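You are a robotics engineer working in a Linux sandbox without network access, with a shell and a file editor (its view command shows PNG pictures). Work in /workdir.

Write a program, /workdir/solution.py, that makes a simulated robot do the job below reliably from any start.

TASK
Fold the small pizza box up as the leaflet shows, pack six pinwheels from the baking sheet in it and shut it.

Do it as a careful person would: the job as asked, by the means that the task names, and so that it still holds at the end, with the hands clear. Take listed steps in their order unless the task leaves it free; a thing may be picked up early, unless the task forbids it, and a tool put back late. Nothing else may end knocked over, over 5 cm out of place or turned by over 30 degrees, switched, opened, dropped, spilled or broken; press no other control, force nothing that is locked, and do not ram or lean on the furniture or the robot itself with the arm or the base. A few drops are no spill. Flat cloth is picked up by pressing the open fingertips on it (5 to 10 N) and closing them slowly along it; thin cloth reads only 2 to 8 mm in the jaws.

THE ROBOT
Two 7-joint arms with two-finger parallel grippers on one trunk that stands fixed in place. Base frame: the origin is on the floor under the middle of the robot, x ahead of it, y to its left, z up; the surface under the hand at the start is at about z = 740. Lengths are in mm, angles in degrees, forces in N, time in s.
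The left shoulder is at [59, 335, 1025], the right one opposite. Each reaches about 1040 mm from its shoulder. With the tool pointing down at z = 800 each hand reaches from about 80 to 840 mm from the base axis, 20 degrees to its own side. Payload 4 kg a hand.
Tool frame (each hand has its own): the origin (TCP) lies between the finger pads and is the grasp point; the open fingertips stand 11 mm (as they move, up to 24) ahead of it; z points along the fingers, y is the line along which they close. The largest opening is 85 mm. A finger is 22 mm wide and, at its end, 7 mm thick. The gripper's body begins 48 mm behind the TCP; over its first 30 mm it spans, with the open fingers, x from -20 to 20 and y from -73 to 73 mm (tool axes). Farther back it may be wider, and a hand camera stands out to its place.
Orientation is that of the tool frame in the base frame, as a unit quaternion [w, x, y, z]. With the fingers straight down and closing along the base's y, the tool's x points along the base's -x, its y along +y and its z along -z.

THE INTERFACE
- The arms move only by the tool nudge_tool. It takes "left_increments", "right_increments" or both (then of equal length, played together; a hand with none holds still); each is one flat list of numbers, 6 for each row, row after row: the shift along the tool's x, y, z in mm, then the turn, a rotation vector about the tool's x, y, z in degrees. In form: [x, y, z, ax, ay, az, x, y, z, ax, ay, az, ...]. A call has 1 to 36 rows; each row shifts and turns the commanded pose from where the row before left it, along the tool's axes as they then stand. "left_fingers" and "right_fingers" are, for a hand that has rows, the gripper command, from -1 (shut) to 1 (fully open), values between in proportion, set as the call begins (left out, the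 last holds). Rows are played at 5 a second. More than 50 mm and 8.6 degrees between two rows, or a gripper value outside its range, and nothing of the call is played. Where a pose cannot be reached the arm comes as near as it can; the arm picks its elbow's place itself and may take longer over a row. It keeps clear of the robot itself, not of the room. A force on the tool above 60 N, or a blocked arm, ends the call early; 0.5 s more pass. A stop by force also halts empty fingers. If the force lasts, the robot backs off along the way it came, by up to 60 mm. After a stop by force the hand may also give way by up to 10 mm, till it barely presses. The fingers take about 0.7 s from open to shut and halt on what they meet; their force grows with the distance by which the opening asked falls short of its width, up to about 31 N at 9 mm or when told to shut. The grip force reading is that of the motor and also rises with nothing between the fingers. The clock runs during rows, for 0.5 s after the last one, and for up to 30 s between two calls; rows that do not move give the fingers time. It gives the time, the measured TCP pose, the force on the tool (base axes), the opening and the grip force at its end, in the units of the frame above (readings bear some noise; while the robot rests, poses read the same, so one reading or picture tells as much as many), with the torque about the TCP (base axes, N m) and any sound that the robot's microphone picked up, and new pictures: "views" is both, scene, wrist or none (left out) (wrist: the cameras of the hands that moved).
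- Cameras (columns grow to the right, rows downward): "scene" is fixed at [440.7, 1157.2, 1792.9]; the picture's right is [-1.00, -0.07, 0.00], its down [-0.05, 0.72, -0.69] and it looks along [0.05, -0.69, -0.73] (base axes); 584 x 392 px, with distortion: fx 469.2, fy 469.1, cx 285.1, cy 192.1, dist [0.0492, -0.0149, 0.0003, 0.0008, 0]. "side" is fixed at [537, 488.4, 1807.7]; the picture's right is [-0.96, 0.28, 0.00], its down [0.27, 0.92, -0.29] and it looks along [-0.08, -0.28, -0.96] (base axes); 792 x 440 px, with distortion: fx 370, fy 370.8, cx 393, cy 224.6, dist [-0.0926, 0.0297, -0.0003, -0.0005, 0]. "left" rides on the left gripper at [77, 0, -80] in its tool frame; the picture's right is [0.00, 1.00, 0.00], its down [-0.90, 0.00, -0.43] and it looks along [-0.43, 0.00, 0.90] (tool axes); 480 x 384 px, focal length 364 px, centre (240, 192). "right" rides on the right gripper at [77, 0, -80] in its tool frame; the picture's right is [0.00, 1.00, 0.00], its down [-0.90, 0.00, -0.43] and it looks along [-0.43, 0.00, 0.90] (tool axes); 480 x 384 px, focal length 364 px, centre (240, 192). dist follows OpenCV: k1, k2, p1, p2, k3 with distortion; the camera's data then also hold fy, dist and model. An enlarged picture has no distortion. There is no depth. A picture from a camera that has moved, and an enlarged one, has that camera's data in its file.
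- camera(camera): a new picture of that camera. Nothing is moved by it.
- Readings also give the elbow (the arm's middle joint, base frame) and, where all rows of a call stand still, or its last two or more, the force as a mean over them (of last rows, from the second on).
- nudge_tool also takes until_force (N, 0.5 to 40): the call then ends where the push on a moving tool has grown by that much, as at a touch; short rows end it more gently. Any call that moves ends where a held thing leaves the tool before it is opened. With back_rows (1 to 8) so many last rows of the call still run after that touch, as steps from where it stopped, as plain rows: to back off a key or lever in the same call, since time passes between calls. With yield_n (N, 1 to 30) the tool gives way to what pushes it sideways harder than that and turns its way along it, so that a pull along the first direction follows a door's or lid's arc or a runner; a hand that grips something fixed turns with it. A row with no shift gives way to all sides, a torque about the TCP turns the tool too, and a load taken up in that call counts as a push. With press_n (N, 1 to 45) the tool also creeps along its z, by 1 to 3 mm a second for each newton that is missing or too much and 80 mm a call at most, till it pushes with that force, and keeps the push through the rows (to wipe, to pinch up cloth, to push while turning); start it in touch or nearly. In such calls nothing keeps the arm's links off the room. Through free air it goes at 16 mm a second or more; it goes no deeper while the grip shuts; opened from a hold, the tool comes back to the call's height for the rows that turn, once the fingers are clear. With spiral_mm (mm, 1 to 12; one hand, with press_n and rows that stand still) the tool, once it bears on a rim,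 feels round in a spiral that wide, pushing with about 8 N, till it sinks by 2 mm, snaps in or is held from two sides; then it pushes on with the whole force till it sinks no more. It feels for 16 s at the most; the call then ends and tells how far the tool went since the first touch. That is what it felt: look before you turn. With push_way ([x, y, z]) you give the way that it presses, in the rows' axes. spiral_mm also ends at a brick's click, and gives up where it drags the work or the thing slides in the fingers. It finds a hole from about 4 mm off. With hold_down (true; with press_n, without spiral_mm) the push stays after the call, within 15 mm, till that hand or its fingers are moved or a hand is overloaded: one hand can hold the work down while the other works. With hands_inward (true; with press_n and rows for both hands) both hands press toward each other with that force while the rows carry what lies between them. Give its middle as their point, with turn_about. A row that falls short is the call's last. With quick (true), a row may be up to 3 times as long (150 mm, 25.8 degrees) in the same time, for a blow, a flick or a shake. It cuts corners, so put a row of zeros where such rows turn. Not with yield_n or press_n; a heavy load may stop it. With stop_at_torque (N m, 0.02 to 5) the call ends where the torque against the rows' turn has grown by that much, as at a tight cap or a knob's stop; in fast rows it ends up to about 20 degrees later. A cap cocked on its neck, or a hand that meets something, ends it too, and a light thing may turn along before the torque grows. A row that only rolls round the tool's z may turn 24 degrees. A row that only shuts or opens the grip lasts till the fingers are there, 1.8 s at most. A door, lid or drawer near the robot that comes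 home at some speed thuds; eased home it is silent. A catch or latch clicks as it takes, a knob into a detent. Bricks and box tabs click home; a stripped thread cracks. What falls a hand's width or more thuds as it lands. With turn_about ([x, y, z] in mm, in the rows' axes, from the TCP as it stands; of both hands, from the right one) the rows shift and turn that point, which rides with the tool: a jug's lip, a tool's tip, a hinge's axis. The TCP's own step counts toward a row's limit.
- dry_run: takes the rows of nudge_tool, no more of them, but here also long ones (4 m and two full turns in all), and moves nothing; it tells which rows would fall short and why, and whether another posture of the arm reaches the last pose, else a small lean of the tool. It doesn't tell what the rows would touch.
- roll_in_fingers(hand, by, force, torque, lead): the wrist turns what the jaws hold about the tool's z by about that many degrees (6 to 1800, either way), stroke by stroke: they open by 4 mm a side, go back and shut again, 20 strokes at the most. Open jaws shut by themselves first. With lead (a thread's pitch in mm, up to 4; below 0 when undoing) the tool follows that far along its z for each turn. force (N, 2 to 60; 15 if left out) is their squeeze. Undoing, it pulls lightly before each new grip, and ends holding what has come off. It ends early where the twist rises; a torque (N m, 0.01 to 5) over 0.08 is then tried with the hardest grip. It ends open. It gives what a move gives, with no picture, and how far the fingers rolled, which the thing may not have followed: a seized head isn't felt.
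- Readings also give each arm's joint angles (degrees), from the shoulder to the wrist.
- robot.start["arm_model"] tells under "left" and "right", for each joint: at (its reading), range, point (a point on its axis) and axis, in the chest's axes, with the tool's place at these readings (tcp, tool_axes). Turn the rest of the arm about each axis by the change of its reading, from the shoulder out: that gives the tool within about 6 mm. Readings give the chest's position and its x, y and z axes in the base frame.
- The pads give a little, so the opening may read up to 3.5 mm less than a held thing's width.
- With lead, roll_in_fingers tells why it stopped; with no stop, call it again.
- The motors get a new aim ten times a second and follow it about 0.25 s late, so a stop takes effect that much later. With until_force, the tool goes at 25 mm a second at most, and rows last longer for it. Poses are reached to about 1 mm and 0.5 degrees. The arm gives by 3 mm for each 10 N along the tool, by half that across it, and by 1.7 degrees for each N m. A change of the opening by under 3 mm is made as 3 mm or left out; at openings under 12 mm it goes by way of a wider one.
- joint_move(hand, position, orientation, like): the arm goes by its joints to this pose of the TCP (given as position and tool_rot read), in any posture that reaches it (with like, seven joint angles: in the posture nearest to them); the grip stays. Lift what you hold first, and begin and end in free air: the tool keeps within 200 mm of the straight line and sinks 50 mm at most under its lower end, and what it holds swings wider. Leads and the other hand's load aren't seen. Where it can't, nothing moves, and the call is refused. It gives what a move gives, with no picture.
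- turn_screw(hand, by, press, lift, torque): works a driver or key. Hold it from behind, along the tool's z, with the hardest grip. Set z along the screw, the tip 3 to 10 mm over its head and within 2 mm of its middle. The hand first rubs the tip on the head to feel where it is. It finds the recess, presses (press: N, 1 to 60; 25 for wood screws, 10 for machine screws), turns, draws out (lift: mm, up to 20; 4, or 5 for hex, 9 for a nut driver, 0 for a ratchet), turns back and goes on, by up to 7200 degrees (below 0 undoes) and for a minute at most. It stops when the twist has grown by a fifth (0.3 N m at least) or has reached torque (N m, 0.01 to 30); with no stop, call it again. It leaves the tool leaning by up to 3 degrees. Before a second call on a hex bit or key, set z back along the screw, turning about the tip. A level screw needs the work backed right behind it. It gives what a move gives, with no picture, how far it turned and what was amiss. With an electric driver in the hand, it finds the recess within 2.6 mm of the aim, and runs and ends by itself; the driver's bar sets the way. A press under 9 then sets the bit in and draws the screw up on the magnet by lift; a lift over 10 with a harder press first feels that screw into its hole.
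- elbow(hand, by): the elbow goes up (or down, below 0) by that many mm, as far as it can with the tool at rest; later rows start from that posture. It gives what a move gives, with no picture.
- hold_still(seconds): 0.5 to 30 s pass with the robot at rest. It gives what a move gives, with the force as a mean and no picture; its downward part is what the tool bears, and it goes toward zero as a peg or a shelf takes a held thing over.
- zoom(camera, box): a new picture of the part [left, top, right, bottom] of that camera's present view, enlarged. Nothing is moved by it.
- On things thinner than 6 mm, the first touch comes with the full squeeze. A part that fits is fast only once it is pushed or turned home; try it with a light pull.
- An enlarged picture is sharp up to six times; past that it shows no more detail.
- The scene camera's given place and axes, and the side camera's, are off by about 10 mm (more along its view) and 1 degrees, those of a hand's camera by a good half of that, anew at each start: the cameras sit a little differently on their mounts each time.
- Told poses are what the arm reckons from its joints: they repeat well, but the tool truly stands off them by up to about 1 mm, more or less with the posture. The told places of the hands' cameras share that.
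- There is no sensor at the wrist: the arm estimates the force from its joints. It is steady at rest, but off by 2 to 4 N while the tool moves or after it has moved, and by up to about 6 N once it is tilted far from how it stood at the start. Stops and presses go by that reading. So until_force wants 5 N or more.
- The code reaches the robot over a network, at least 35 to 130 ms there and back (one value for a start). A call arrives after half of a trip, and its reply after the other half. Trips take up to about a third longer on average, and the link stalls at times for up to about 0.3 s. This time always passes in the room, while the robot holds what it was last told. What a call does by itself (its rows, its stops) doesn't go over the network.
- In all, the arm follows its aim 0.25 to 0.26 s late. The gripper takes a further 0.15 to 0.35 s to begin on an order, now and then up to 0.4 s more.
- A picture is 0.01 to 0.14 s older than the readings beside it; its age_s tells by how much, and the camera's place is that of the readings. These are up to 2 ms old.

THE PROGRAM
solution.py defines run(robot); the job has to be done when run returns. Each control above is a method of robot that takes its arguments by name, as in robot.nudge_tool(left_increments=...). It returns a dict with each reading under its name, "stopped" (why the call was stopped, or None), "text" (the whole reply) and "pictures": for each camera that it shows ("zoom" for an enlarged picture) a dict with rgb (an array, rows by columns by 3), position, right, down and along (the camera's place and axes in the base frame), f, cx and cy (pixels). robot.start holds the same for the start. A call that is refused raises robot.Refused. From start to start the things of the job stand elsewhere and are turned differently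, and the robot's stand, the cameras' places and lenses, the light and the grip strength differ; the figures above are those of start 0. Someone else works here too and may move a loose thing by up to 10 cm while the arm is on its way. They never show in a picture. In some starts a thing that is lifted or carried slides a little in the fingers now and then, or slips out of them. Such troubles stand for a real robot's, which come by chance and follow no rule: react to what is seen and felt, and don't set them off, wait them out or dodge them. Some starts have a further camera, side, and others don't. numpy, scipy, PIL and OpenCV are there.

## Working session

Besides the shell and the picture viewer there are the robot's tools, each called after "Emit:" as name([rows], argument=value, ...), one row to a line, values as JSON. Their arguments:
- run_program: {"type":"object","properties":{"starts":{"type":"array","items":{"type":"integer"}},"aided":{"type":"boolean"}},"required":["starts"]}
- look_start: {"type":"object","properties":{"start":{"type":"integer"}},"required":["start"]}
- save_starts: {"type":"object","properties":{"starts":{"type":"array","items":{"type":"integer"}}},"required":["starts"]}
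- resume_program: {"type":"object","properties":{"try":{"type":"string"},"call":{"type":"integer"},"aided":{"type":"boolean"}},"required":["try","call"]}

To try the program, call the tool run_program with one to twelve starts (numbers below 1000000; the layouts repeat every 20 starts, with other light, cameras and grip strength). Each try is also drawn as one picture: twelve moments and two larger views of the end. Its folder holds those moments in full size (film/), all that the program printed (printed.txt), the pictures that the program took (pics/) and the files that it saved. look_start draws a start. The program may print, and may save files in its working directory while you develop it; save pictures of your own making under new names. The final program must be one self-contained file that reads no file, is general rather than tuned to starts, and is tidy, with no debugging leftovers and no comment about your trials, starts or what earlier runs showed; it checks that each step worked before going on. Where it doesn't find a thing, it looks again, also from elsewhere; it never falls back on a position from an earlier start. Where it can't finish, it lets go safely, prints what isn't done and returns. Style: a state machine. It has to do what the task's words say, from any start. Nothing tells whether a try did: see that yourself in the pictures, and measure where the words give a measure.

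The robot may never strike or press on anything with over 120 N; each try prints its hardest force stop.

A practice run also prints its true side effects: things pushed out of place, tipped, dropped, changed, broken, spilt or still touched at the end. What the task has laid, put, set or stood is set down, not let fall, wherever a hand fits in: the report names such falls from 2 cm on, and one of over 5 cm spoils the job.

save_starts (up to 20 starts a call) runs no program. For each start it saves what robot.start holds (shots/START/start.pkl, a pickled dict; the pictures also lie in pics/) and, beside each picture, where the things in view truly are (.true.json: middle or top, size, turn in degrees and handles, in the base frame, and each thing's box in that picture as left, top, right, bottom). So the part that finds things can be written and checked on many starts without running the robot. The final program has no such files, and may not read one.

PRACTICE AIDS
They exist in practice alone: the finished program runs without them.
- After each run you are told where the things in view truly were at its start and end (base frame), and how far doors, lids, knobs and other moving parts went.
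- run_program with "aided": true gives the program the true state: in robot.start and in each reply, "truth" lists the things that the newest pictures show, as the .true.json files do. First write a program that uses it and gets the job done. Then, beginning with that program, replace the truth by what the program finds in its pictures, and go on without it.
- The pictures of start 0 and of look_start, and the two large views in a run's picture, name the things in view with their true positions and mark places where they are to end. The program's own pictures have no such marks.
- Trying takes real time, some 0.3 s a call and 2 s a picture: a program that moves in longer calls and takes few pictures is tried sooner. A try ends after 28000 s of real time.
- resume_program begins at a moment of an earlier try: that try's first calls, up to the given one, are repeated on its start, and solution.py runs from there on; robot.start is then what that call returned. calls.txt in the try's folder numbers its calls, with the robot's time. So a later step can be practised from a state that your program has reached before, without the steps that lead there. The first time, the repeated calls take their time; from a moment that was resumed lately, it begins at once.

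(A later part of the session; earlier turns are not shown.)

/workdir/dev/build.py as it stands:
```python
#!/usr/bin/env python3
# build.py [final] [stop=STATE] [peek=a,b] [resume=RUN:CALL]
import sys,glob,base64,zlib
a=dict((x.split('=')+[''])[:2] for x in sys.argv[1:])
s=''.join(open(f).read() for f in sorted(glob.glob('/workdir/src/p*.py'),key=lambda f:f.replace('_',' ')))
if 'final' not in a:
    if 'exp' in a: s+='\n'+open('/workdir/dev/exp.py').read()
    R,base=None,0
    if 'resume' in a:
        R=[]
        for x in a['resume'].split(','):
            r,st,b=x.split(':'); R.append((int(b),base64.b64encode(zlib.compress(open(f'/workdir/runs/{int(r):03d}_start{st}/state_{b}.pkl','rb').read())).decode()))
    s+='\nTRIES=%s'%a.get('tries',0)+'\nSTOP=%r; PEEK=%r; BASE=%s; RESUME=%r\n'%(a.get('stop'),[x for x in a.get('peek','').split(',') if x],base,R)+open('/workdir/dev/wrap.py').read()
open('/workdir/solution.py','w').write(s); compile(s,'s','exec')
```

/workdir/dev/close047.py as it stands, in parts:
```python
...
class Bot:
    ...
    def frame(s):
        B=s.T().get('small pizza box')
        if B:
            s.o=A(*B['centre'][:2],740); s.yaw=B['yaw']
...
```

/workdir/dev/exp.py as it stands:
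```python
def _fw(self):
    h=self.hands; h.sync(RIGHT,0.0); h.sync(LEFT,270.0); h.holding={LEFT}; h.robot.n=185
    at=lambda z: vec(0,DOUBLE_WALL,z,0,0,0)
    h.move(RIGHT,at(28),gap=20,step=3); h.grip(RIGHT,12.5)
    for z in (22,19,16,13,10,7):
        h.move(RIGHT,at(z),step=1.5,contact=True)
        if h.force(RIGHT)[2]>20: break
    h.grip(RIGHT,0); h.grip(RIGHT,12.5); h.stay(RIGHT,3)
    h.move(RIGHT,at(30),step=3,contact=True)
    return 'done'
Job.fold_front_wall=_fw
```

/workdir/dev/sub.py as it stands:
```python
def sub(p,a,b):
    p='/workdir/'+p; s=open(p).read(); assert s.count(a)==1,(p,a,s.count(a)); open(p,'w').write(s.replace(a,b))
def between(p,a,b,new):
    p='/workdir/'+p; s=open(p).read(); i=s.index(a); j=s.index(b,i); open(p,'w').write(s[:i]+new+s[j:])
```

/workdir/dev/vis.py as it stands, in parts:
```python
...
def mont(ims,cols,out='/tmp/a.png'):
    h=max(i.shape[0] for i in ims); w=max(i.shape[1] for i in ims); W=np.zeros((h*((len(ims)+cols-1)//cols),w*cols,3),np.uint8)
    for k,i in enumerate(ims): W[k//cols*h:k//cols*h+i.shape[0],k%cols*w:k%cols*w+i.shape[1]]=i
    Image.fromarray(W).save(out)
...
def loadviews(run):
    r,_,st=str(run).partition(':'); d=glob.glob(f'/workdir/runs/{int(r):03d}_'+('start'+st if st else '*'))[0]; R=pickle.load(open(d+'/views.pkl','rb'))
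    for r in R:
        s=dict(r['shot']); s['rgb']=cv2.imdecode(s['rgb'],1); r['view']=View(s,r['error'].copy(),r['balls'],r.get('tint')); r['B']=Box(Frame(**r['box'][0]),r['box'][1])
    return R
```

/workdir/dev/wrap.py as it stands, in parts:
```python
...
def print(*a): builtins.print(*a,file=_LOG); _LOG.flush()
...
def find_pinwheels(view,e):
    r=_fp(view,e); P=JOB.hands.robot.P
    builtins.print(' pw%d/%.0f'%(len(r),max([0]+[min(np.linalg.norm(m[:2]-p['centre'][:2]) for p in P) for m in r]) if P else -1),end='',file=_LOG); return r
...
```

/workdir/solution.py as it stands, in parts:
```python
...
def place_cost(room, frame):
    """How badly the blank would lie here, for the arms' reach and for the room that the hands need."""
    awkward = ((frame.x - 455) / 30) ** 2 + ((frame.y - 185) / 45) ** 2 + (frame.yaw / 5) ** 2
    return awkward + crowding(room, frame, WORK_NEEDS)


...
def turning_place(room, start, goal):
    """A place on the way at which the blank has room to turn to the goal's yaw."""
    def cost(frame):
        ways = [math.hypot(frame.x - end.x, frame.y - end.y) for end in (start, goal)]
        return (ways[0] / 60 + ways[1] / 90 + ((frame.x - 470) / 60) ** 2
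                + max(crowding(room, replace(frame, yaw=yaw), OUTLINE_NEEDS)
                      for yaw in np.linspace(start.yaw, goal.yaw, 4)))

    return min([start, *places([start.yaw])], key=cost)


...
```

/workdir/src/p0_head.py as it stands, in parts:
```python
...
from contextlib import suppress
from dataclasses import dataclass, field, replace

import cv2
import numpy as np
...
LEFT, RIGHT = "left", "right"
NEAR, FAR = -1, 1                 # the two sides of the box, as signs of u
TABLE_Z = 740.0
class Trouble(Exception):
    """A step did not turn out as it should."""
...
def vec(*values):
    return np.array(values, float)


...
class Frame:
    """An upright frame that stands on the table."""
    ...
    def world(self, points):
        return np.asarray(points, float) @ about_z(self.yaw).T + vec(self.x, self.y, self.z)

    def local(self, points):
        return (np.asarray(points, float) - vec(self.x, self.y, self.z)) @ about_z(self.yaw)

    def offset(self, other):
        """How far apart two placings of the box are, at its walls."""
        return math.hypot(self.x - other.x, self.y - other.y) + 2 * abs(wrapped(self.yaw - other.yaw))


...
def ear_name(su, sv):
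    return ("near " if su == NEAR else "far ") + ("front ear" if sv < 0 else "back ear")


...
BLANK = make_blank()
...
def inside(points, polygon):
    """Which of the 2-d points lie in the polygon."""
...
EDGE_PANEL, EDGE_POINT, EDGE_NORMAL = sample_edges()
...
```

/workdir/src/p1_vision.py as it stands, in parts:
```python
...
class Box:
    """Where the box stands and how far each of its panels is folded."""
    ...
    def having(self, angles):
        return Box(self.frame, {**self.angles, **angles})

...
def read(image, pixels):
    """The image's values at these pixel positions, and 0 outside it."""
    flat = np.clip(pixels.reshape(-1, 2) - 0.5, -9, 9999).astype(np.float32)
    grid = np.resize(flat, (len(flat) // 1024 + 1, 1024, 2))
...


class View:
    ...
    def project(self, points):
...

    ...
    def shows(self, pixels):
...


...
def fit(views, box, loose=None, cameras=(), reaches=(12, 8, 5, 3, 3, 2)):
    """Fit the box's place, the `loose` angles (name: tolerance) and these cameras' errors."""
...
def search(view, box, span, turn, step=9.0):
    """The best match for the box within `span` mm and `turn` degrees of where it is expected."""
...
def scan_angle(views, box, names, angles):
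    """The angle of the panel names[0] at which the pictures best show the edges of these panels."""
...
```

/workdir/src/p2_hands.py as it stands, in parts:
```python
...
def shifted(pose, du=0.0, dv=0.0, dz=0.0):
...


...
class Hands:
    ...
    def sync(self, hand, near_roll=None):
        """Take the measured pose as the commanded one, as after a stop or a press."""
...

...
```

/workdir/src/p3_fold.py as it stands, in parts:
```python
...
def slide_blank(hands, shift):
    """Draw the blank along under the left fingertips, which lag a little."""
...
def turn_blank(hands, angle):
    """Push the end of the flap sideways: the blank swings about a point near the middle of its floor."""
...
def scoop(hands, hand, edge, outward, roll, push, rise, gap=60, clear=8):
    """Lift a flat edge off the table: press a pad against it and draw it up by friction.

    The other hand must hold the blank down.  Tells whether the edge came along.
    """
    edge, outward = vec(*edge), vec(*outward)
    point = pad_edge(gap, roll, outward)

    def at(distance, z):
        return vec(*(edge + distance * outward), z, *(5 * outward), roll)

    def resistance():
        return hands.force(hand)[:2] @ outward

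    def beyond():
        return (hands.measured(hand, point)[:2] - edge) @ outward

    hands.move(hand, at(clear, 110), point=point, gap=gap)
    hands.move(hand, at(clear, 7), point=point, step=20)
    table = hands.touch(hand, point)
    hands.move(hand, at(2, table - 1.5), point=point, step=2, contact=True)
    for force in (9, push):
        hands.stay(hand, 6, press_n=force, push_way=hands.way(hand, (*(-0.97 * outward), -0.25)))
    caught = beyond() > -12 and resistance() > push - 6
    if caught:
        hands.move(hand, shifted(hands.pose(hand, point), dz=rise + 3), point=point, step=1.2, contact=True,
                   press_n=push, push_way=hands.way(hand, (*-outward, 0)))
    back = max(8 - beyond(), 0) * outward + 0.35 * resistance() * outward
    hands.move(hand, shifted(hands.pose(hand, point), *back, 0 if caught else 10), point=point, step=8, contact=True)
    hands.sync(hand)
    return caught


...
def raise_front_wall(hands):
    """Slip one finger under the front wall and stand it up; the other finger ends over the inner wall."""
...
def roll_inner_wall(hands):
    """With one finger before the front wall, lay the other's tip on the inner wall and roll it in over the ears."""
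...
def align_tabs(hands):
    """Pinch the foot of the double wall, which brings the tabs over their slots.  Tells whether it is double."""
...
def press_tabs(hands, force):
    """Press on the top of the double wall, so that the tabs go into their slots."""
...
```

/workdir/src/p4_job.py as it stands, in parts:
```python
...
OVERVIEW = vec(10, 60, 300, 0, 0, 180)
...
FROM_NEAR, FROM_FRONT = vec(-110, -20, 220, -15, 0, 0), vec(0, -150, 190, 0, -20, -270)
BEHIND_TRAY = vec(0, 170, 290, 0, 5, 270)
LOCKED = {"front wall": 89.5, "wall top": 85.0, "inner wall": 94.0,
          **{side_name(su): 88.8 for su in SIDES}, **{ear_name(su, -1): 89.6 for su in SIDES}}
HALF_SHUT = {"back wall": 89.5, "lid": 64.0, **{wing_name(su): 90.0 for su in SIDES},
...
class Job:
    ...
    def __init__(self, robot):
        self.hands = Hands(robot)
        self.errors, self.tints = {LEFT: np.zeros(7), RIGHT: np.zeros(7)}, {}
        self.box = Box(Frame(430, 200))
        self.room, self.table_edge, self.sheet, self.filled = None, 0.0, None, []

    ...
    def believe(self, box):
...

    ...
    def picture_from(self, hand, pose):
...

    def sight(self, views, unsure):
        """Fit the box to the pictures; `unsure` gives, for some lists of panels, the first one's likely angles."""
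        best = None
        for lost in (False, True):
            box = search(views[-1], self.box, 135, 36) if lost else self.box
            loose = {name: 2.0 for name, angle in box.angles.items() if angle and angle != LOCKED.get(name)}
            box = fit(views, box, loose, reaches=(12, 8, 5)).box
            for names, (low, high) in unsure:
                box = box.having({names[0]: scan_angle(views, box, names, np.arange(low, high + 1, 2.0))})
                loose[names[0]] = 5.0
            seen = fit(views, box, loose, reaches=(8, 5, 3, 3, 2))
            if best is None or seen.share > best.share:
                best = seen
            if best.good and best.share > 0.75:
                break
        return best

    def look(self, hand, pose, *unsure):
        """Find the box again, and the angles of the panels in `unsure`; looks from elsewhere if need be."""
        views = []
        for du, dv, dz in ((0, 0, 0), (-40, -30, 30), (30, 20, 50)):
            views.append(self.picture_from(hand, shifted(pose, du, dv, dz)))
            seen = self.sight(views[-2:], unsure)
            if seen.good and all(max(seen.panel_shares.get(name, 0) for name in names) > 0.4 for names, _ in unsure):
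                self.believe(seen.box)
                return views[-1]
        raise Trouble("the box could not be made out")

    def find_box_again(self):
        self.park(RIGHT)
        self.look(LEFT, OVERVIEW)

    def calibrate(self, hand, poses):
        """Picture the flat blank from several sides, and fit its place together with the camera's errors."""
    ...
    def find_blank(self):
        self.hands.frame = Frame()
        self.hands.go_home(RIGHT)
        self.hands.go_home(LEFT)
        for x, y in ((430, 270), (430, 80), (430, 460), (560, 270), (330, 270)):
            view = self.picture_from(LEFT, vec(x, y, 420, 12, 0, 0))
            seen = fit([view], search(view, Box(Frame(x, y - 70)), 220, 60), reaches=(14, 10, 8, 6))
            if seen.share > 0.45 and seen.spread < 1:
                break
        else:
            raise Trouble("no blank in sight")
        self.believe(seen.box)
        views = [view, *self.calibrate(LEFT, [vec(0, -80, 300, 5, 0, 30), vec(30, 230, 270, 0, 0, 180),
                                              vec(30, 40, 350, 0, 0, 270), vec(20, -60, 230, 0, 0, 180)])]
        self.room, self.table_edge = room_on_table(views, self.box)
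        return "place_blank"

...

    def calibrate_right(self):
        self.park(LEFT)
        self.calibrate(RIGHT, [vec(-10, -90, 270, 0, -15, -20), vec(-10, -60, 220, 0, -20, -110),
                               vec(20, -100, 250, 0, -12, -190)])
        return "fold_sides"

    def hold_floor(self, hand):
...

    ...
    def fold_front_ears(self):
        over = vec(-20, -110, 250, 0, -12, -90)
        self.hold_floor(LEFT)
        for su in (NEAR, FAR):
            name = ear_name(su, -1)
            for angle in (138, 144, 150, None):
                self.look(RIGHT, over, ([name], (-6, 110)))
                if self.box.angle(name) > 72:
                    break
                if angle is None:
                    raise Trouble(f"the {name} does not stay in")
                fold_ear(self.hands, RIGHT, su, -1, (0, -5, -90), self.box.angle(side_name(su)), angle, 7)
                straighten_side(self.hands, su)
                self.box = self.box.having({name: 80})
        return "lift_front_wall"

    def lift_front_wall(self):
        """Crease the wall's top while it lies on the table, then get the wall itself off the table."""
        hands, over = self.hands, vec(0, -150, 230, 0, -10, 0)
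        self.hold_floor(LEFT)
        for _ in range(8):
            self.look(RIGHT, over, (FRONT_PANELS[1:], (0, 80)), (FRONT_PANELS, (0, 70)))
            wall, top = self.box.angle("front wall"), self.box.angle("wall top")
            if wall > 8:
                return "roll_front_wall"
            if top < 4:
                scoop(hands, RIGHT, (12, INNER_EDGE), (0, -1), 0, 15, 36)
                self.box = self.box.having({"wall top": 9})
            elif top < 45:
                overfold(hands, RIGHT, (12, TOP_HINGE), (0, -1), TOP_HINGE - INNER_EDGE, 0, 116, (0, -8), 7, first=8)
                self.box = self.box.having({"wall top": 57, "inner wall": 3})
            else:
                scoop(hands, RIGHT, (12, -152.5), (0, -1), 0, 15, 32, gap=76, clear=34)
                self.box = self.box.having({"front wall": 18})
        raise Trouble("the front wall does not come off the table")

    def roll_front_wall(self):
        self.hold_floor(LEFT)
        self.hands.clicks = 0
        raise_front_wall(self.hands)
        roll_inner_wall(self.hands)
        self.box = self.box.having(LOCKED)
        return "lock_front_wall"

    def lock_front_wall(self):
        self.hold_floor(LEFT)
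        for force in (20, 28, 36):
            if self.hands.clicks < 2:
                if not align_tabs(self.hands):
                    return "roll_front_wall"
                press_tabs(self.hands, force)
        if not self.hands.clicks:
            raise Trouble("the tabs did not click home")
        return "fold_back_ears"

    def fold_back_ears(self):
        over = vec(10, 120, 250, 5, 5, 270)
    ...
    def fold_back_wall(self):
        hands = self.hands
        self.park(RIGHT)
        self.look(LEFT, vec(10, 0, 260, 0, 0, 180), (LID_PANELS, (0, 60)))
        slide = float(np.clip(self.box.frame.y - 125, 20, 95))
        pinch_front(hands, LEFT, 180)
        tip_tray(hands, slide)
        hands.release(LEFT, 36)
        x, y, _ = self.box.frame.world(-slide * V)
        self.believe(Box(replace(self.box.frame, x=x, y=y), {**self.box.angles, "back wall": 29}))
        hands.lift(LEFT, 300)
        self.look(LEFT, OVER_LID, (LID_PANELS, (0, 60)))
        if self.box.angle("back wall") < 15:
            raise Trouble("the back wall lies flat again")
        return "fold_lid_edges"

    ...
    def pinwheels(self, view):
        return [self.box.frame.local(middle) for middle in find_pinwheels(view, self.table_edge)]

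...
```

View /tmp/a.png

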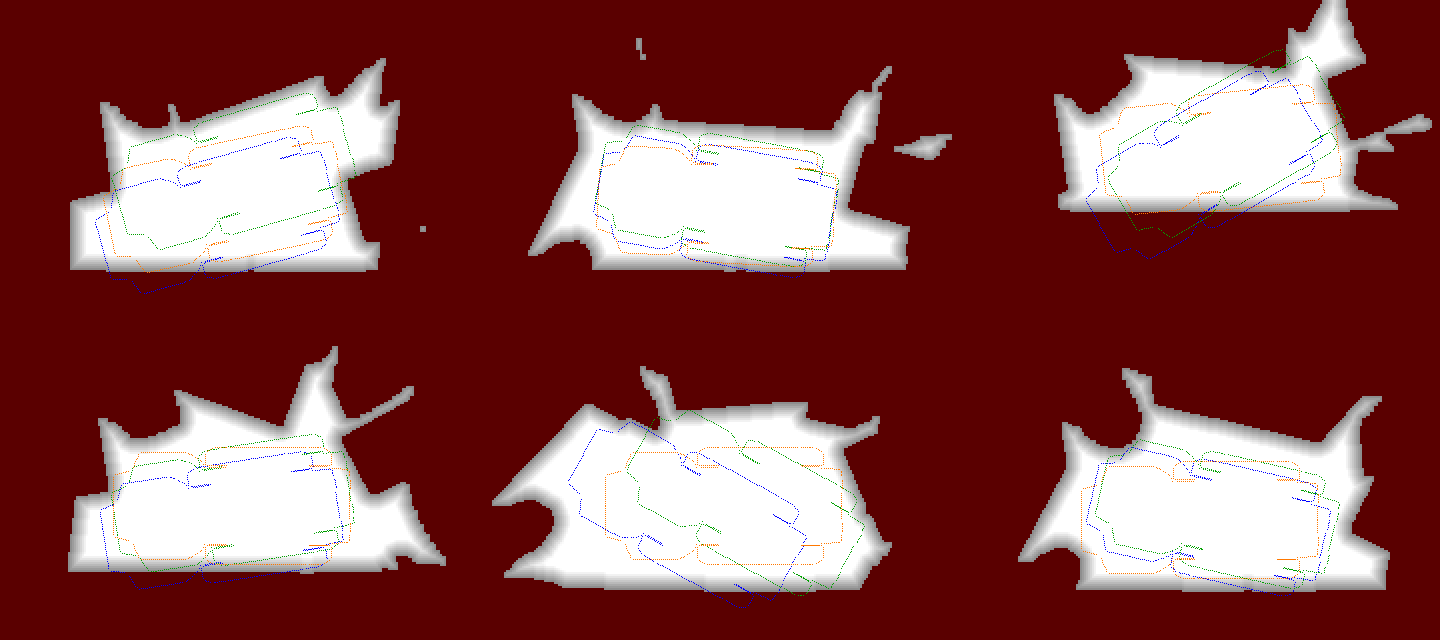

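```bash
cd /workdir && cat > src/p1b_table.py <<'E'


# ---------------------------------------------------------------- seeing the table

MAP_CORNER, MAP_SHAPE, MAP_STEP = vec(120, -300), (160, 240), 5.0

# Room that the blank and the hands need: rows of (u, v, clearance).
OUTLINE_NEEDS = np.column_stack([EDGE_POINT[::6, :2], np.full(len(EDGE_POINT[::6]), 12)])
WORK_NEEDS = np.array([(-165, 0, 12), (-146, -150, 5), (-146, 150, 5), (-135, 320, 0), (-80, 384, 5), (80, 384, 10),
                       *[(u, -207, 18) for u in range(-90, 91, 30)], (0, -220, 20), (146, -156, 18),
                       *[(175, v, 30) for v in range(-160, 161, 40)], *[(150, v, 25) for v in range(200, 341, 35)]])


def places(yaws):
    return (Frame(x, y, yaw) for x in range(380, 601, 5) for y in range(80, 331, 10) for yaw in yaws)


class Table:
    """The x of the table's near edge, and a map of the distance to whatever is neither bare table nor blank."""

    def __init__(self, views, box):
        cells = MAP_CORNER + MAP_STEP * np.indices(MAP_SHAPE).reshape(2, -1).T
        points = np.column_stack([cells, np.full(len(cells), TABLE_Z)])
        bare = np.zeros(len(cells), bool)
        for view in views:
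            pixels = view.project(points)
            red, green, blue = read(view.rgb, pixels).T
            bare |= view.shows(pixels) & (green > 1.07 * red) & (green > blue) & (green > 20)
        bare = cv2.morphologyEx(bare.reshape(MAP_SHAPE).astype(np.uint8), cv2.MORPH_OPEN, np.ones((3, 3)))
        flat = box.frame.local(points)[:, :2]
        blank = np.any([inside(flat, panel.outline) for panel in BLANK.values()], axis=0).reshape(MAP_SHAPE)
        free = bare | cv2.dilate(blank.astype(np.uint8), np.ones((3, 3)))
        first_row = np.argmax(bare.sum(axis=1) >= 8)
        free[:first_row + 3] = 1
        free = cv2.morphologyEx(free, cv2.MORPH_CLOSE, np.ones((3, 3)))
        self.edge = MAP_CORNER[0] + MAP_STEP * first_row
        self.room = MAP_STEP * (cv2.distanceTransform(free, cv2.DIST_L2, 3)
                                - cv2.distanceTransform(1 - free, cv2.DIST_L2, 3))

    def crowding(self, frame, needs, overhang=0):
        """How far the room falls short of the needs; they may stand out over the edge by `overhang`."""
        points = frame.world(needs * vec(1, 1, 0))[:, :2]
        room = read(self.room, (points - MAP_CORNER)[:, ::-1] / MAP_STEP + 0.5)
        lack = np.maximum(needs[:, 2] - np.minimum(room, points[:, 0] - self.edge + overhang), 0)
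        return (lack.max() / 4) ** 2 + np.sum((lack / 12) ** 2)

    def cost(self, frame):
        """How badly the blank would lie here, for the arms' reach and for the room that the hands need."""
        awkward = ((frame.x - 455) / 30) ** 2 + ((frame.y - 185) / 45) ** 2 + (frame.yaw / 5) ** 2
        return awkward + self.crowding(frame, WORK_NEEDS)

    def best_place(self):
        return min(places(range(-12, 13, 3)), key=self.cost)

    def turning_place(self, start, goal):
        """A place on the way at which the blank has room to turn to the goal's yaw."""
        def cost(frame):
            ways = [math.hypot(frame.x - end.x, frame.y - end.y) for end in (start, goal)]
            passed = [replace(frame, yaw=yaw) for yaw in np.linspace(start.yaw, goal.yaw, 4)]
            passed += [Frame((frame.x + end.x) / 2, (frame.y + end.y) / 2, end.yaw) for end in (start, goal)]
            return (ways[0] / 60 + ways[1] / 90 + ((frame.x - 470) / 60) ** 2
                    + max(self.crowding(each, OUTLINE_NEEDS, 150) for each in passed)
                    + self.crowding(passed[3], OUTLINE_NEEDS, 20))

        return min([start, *places([start.yaw])], key=cost)
E
python3 - <<'E'
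exec(open('/workdir/dev/sub.py').read())
J='src/p4_job.py'; F='src/p3_fold.py'
sub(J,'self.room, self.table_edge, self.sheet, self.filled = None, 0.0, None, []','self.table, self.sheet, self.filled = None, None, []')
sub(J,'find_pinwheels(view, self.table_edge)','find_pinwheels(view, self.table.edge)')
between(J,'        views = [view, *self.calibrate(LEFT','    def calibrate_right','''        views = self.calibrate(LEFT, [vec(0, -80, 300, 5, 0, 30), vec(30, 230, 270, 0, 0, 180),
                                      vec(30, 40, 350, 0, 0, 270), vec(20, -60, 230, 0, 0, 180)])
        self.table = Table([view, *views, self.picture_from(LEFT, vec(20, 330, 350, 0, 0, 90))], self.box)
        return "place_blank"

    def place_blank(self):
        """Bring the blank to where both arms reach all of it."""
        table, goal = self.table, self.table.best_place()
        for _ in range(8):
            self.look(LEFT, OVERVIEW)
            now = self.box.frame
            turn, way = goal.yaw - now.yaw, math.hypot(goal.x - now.x, goal.y - now.y)
            if table.cost(now) < table.cost(goal) + 1.5 or (abs(turn) <= 2.5 and way < 5):
                return "calibrate_right"
            then = table.turning_place(now, goal) if abs(turn) > 2.5 else replace(goal, yaw=now.yaw)
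            if abs(turn) > 2.5 and now.offset(then) < 20:
                turn_blank(self.hands, turn)
                then = replace(now, yaw=goal.yaw)
            else:
                slide_blank(self.hands, now.local((then.x, then.y, 0))[:2])
            self.believe(Box(then))
        raise Trouble("the blank does not go where it is pushed")

''')
sub(F,'    caught = beyond() > -12 and resistance() > push - 6\n    if caught:','    caught = beyond() > -12\n    if caught:')
sub(F,'''
    The other hand must hold the blank down.  Tells whether the edge came along.
''','''
    The other hand must hold the blank down.
''')
sub(F,'    hands.sync(hand)\n    return caught\n','    hands.sync(hand)\n')
E
cat dev/sub.py; grep -n "def calibrate_right" -B3 -A2 src/p4_job.py
```

```text
def sub(p,a,b):
    p='/workdir/'+p; s=open(p).read(); assert s.count(a)==1,(p,a,s.count(a)); open(p,'w').write(s.replace(a,b))
def between(p,a,b,new):
    p='/workdir/'+p; s=open(p).read(); i=s.index(a); j=s.index(b,i); open(p,'w').write(s[:i]+new+s[j:])
161-            self.believe(Box(then))
162-        raise Trouble("the blank does not go where it is pushed")
163-
164:    def calibrate_right(self):
165-        self.park(LEFT)
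166-        self.calibrate(RIGHT, [vec(-10, -90, 270, 0, -15, -20), vec(-10, -60, 220, 0, -20, -110),
```

```bash
cd /workdir && python3 - <<'E'
exec(open('/workdir/dev/sub.py').read())
J='src/p4_job.py'
sub('src/p0_head.py','from dataclasses import dataclass, field, replace\n','from dataclasses import dataclass, field, replace\nfrom itertools import permutations\n')
between(J,'    def sight(self, views, unsure):','    def find_box_again','''    def sight(self, views, unsure):
        """Fit the box to the pictures; `unsure` gives, for some lists of panels, the first one's likely angles."""
        loose = {name: 2.0 for name, angle in self.box.angles.items() if angle and angle != LOCKED.get(name)}
        fits = []
        for lost in (False, True):
            rough = fit(views, search(views[-1], self.box, 135, 36) if lost else self.box, loose, reaches=(12, 8, 5))
            for order in permutations(unsure):
                box = rough.box
                for names, (low, high) in order:
                    box = box.having({names[0]: scan_angle(views, box, names, np.arange(low, high + 1, 2.0))})
                fits.append(fit(views, box, {**loose, **{names[0]: 5.0 for names, _ in unsure}},
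                                reaches=(8, 5, 3, 3, 2)))
            best = max(fits, key=lambda seen: seen.share)
            if best.good and best.share > 0.75:
                break
        return best

    def look(self, hand, poses, *unsure):
        """From one or two poses, find the box and the angles in `unsure`; looks from elsewhere if need be."""
        views = []
        for shift in ((0, 0, 0), (-40, -30, 30), (30, 20, 50)):
            views += [self.picture_from(hand, shifted(pose, *shift)) for pose in np.atleast_2d(poses)]
            seen = self.sight(views[-2:], unsure)
            if seen.good and all(max(seen.panel_shares.get(name, 0) for name in names) > 0.4 for names, _ in unsure):
                self.believe(seen.box)
                return views[-1]
        raise Trouble("the box could not be made out")

''')
sub(J,'''        over = vec(-20, -110, 250, 0, -12, -90)
        self.hold_floor(LEFT)
        for su in (NEAR, FAR):
            name = ear_name(su, -1)
            for angle in (138, 144, 150, None):
                self.look(RIGHT, over, ([name]''','''        self.hold_floor(LEFT)
        for su in (NEAR, FAR):
            name = ear_name(su, -1)
            for angle in (138, 144, 150, None):
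                self.look(RIGHT, OVER_FRONT_EARS, ([name]''')
sub(J,'BEHIND_TRAY = vec(0, 170, 290, 0, 5, 270)\n','BEHIND_TRAY = vec(0, 170, 290, 0, 5, 270)\nOVER_FRONT_EARS, OVER_FRONT_WALL = vec(-20, -110, 250, 0, -12, -90), vec(0, -150, 230, 0, -10, 0)\n')
sub(J,'''        hands, over = self.hands, vec(0, -150, 230, 0, -10, 0)
        self.hold_floor(LEFT)
        for _ in range(8):
            self.look(RIGHT, over, (FRONT''','''        hands = self.hands
        self.hold_floor(LEFT)
        for _ in range(8):
            self.look(RIGHT, [OVER_FRONT_EARS, OVER_FRONT_WALL], (FRONT''')
sub(J,'''        self.hands.clicks = 0
        raise_front_wall(self.hands)
        roll_inner_wall(self.hands)
        self.box = self.box.having(LOCKED)
        return "lock_front_wall"
''','''        self.hands.clicks = 0
        self.box = self.box.having({"front wall": 50})
        raise_front_wall(self.hands)
        roll_inner_wall(self.hands)
        return "lock_front_wall"
''')
sub(J,'''                if not align_tabs(self.hands):
                    return "roll_front_wall"
                press_tabs(self.hands, force)
        if not self.hands.clicks:
            raise Trouble("the tabs did not click home")
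''','''                if not align_tabs(self.hands):
                    return "lift_front_wall"
                self.box = self.box.having(LOCKED)
                press_tabs(self.hands, force)
        if not self.hands.clicks:
            raise Trouble("the tabs did not click home")
        self.box = self.box.having(LOCKED)
''')
E
cat > dev/plan.py <<'E'
import sys
exec(open('/workdir/dev/vis.py').read()); exec(open('/workdir/src/p1b_table.py').read())
ims=[]
for run in sys.argv[1:]:
    R=loadviews(run); k=[i for i,r in enumerate(R) if r['n']>=17][0]
    for i in range(k,len(R)):
        if np.any(R[i]['error']): break
    err=R[i]['error']; box=R[i]['B']; V_=[r['view'] for r in R[:i+1]][-6:]
    for v in V_: v.error=err
    t0=time.time(); T=Table(V_,box); room=T.room; goal=T.best_place(); now=box.frame
    tp=T.turning_place(now,goal)
    f=lambda F:'(%.0f %.0f %.0f)'%(F.x,F.y,F.yaw)
    print(run,f(now),'%.1f'%T.cost(now),'turn at',f(tp),'goal',f(goal),'%.1f crowd %.1f'%(T.cost(goal),T.crowding(goal,WORK_NEEDS)),'%.1fs'%(time.time()-t0))
    im=np.dstack([np.clip(128+3*room,0,255)]*3).astype(np.uint8); im[room<0]=(90,0,0); im[int((T.edge-120)/5)]=0; im=cv2.resize(im,None,fx=2,fy=2,interpolation=cv2.INTER_NEAREST)
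    for F,c in((now,(0,0,255)),(tp,(0,160,0)),(goal,(255,120,0))):
        for p in (F.world(EDGE_POINT)[:,:2]-MAP_CORNER)/MAP_STEP*2: im[int(np.clip(p[0],0,319)),int(np.clip(p[1],0,479))]=c
    ims.append(im[::-1,::-1].copy())
mont(ims,min(3,len(ims)))
E
python3 dev/plan.py 69:3 69:1 68:2 68:0 68:15 69:8; python3 dev/build.py tries=3
```

```text
69:3 (400 271 16) 263.5 turn at (425 250 16) goal (435 250 12) 15.0 crowd 6.7 0.7s
69:1 (393 224 -10) 49.5 turn at (420 230 -10) goal (410 270 -3) 15.2 crowd 9.1 0.7s
68:2 (546 214 30) 1184.1 turn at (545 180 30) goal (550 160 6) 36.0 crowd 24.3 0.7s
68:0 (427 258 9) 169.1 turn at (440 230 9) goal (460 240 3) 11.3 crowd 9.5 0.7s
68:15 (396 305 -29) 258.6 turn at (390 310 -29) goal (455 200 0) 0.1 crowd 0.0 0.7s
69:8 (401 193 -13) 166.6 turn at (401 193 -13) goal (420 210 0) 1.9 crowd 0.3 0.7s
```

```bash
cd /workdir && sed -i 's/self.edge = MAP_CORNER\[0\] + MAP_STEP \* first_row/self.edge = MAP_CORNER[0] + MAP_STEP * (first_row - 1)/' src/p1b_table.py && python3 dev/plan.py 69:3 69:1 68:2 68:0 68:15 69:8; python3 dev/build.py tries=3
```

```text
69:3 (400 271 16) 221.9 turn at (420 250 16) goal (435 250 12) 14.9 crowd 6.6 0.7s
69:1 (393 224 -10) 34.3 turn at (420 230 -10) goal (405 230 -3) 9.6 crowd 5.4 0.7s
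68:2 (546 214 30) 1091.5 turn at (540 210 30) goal (545 160 6) 32.2 crowd 21.4 0.7s
68:0 (427 258 9) 134.4 turn at (455 230 9) goal (455 230 0) 5.2 crowd 4.2 0.7s
68:15 (396 305 -29) 227.8 turn at (390 310 -29) goal (455 200 0) 0.1 crowd 0.0 0.7s
69:8 (401 193 -13) 164.8 turn at (401 193 -13) goal (420 210 0) 1.9 crowd 0.3 0.7s
```

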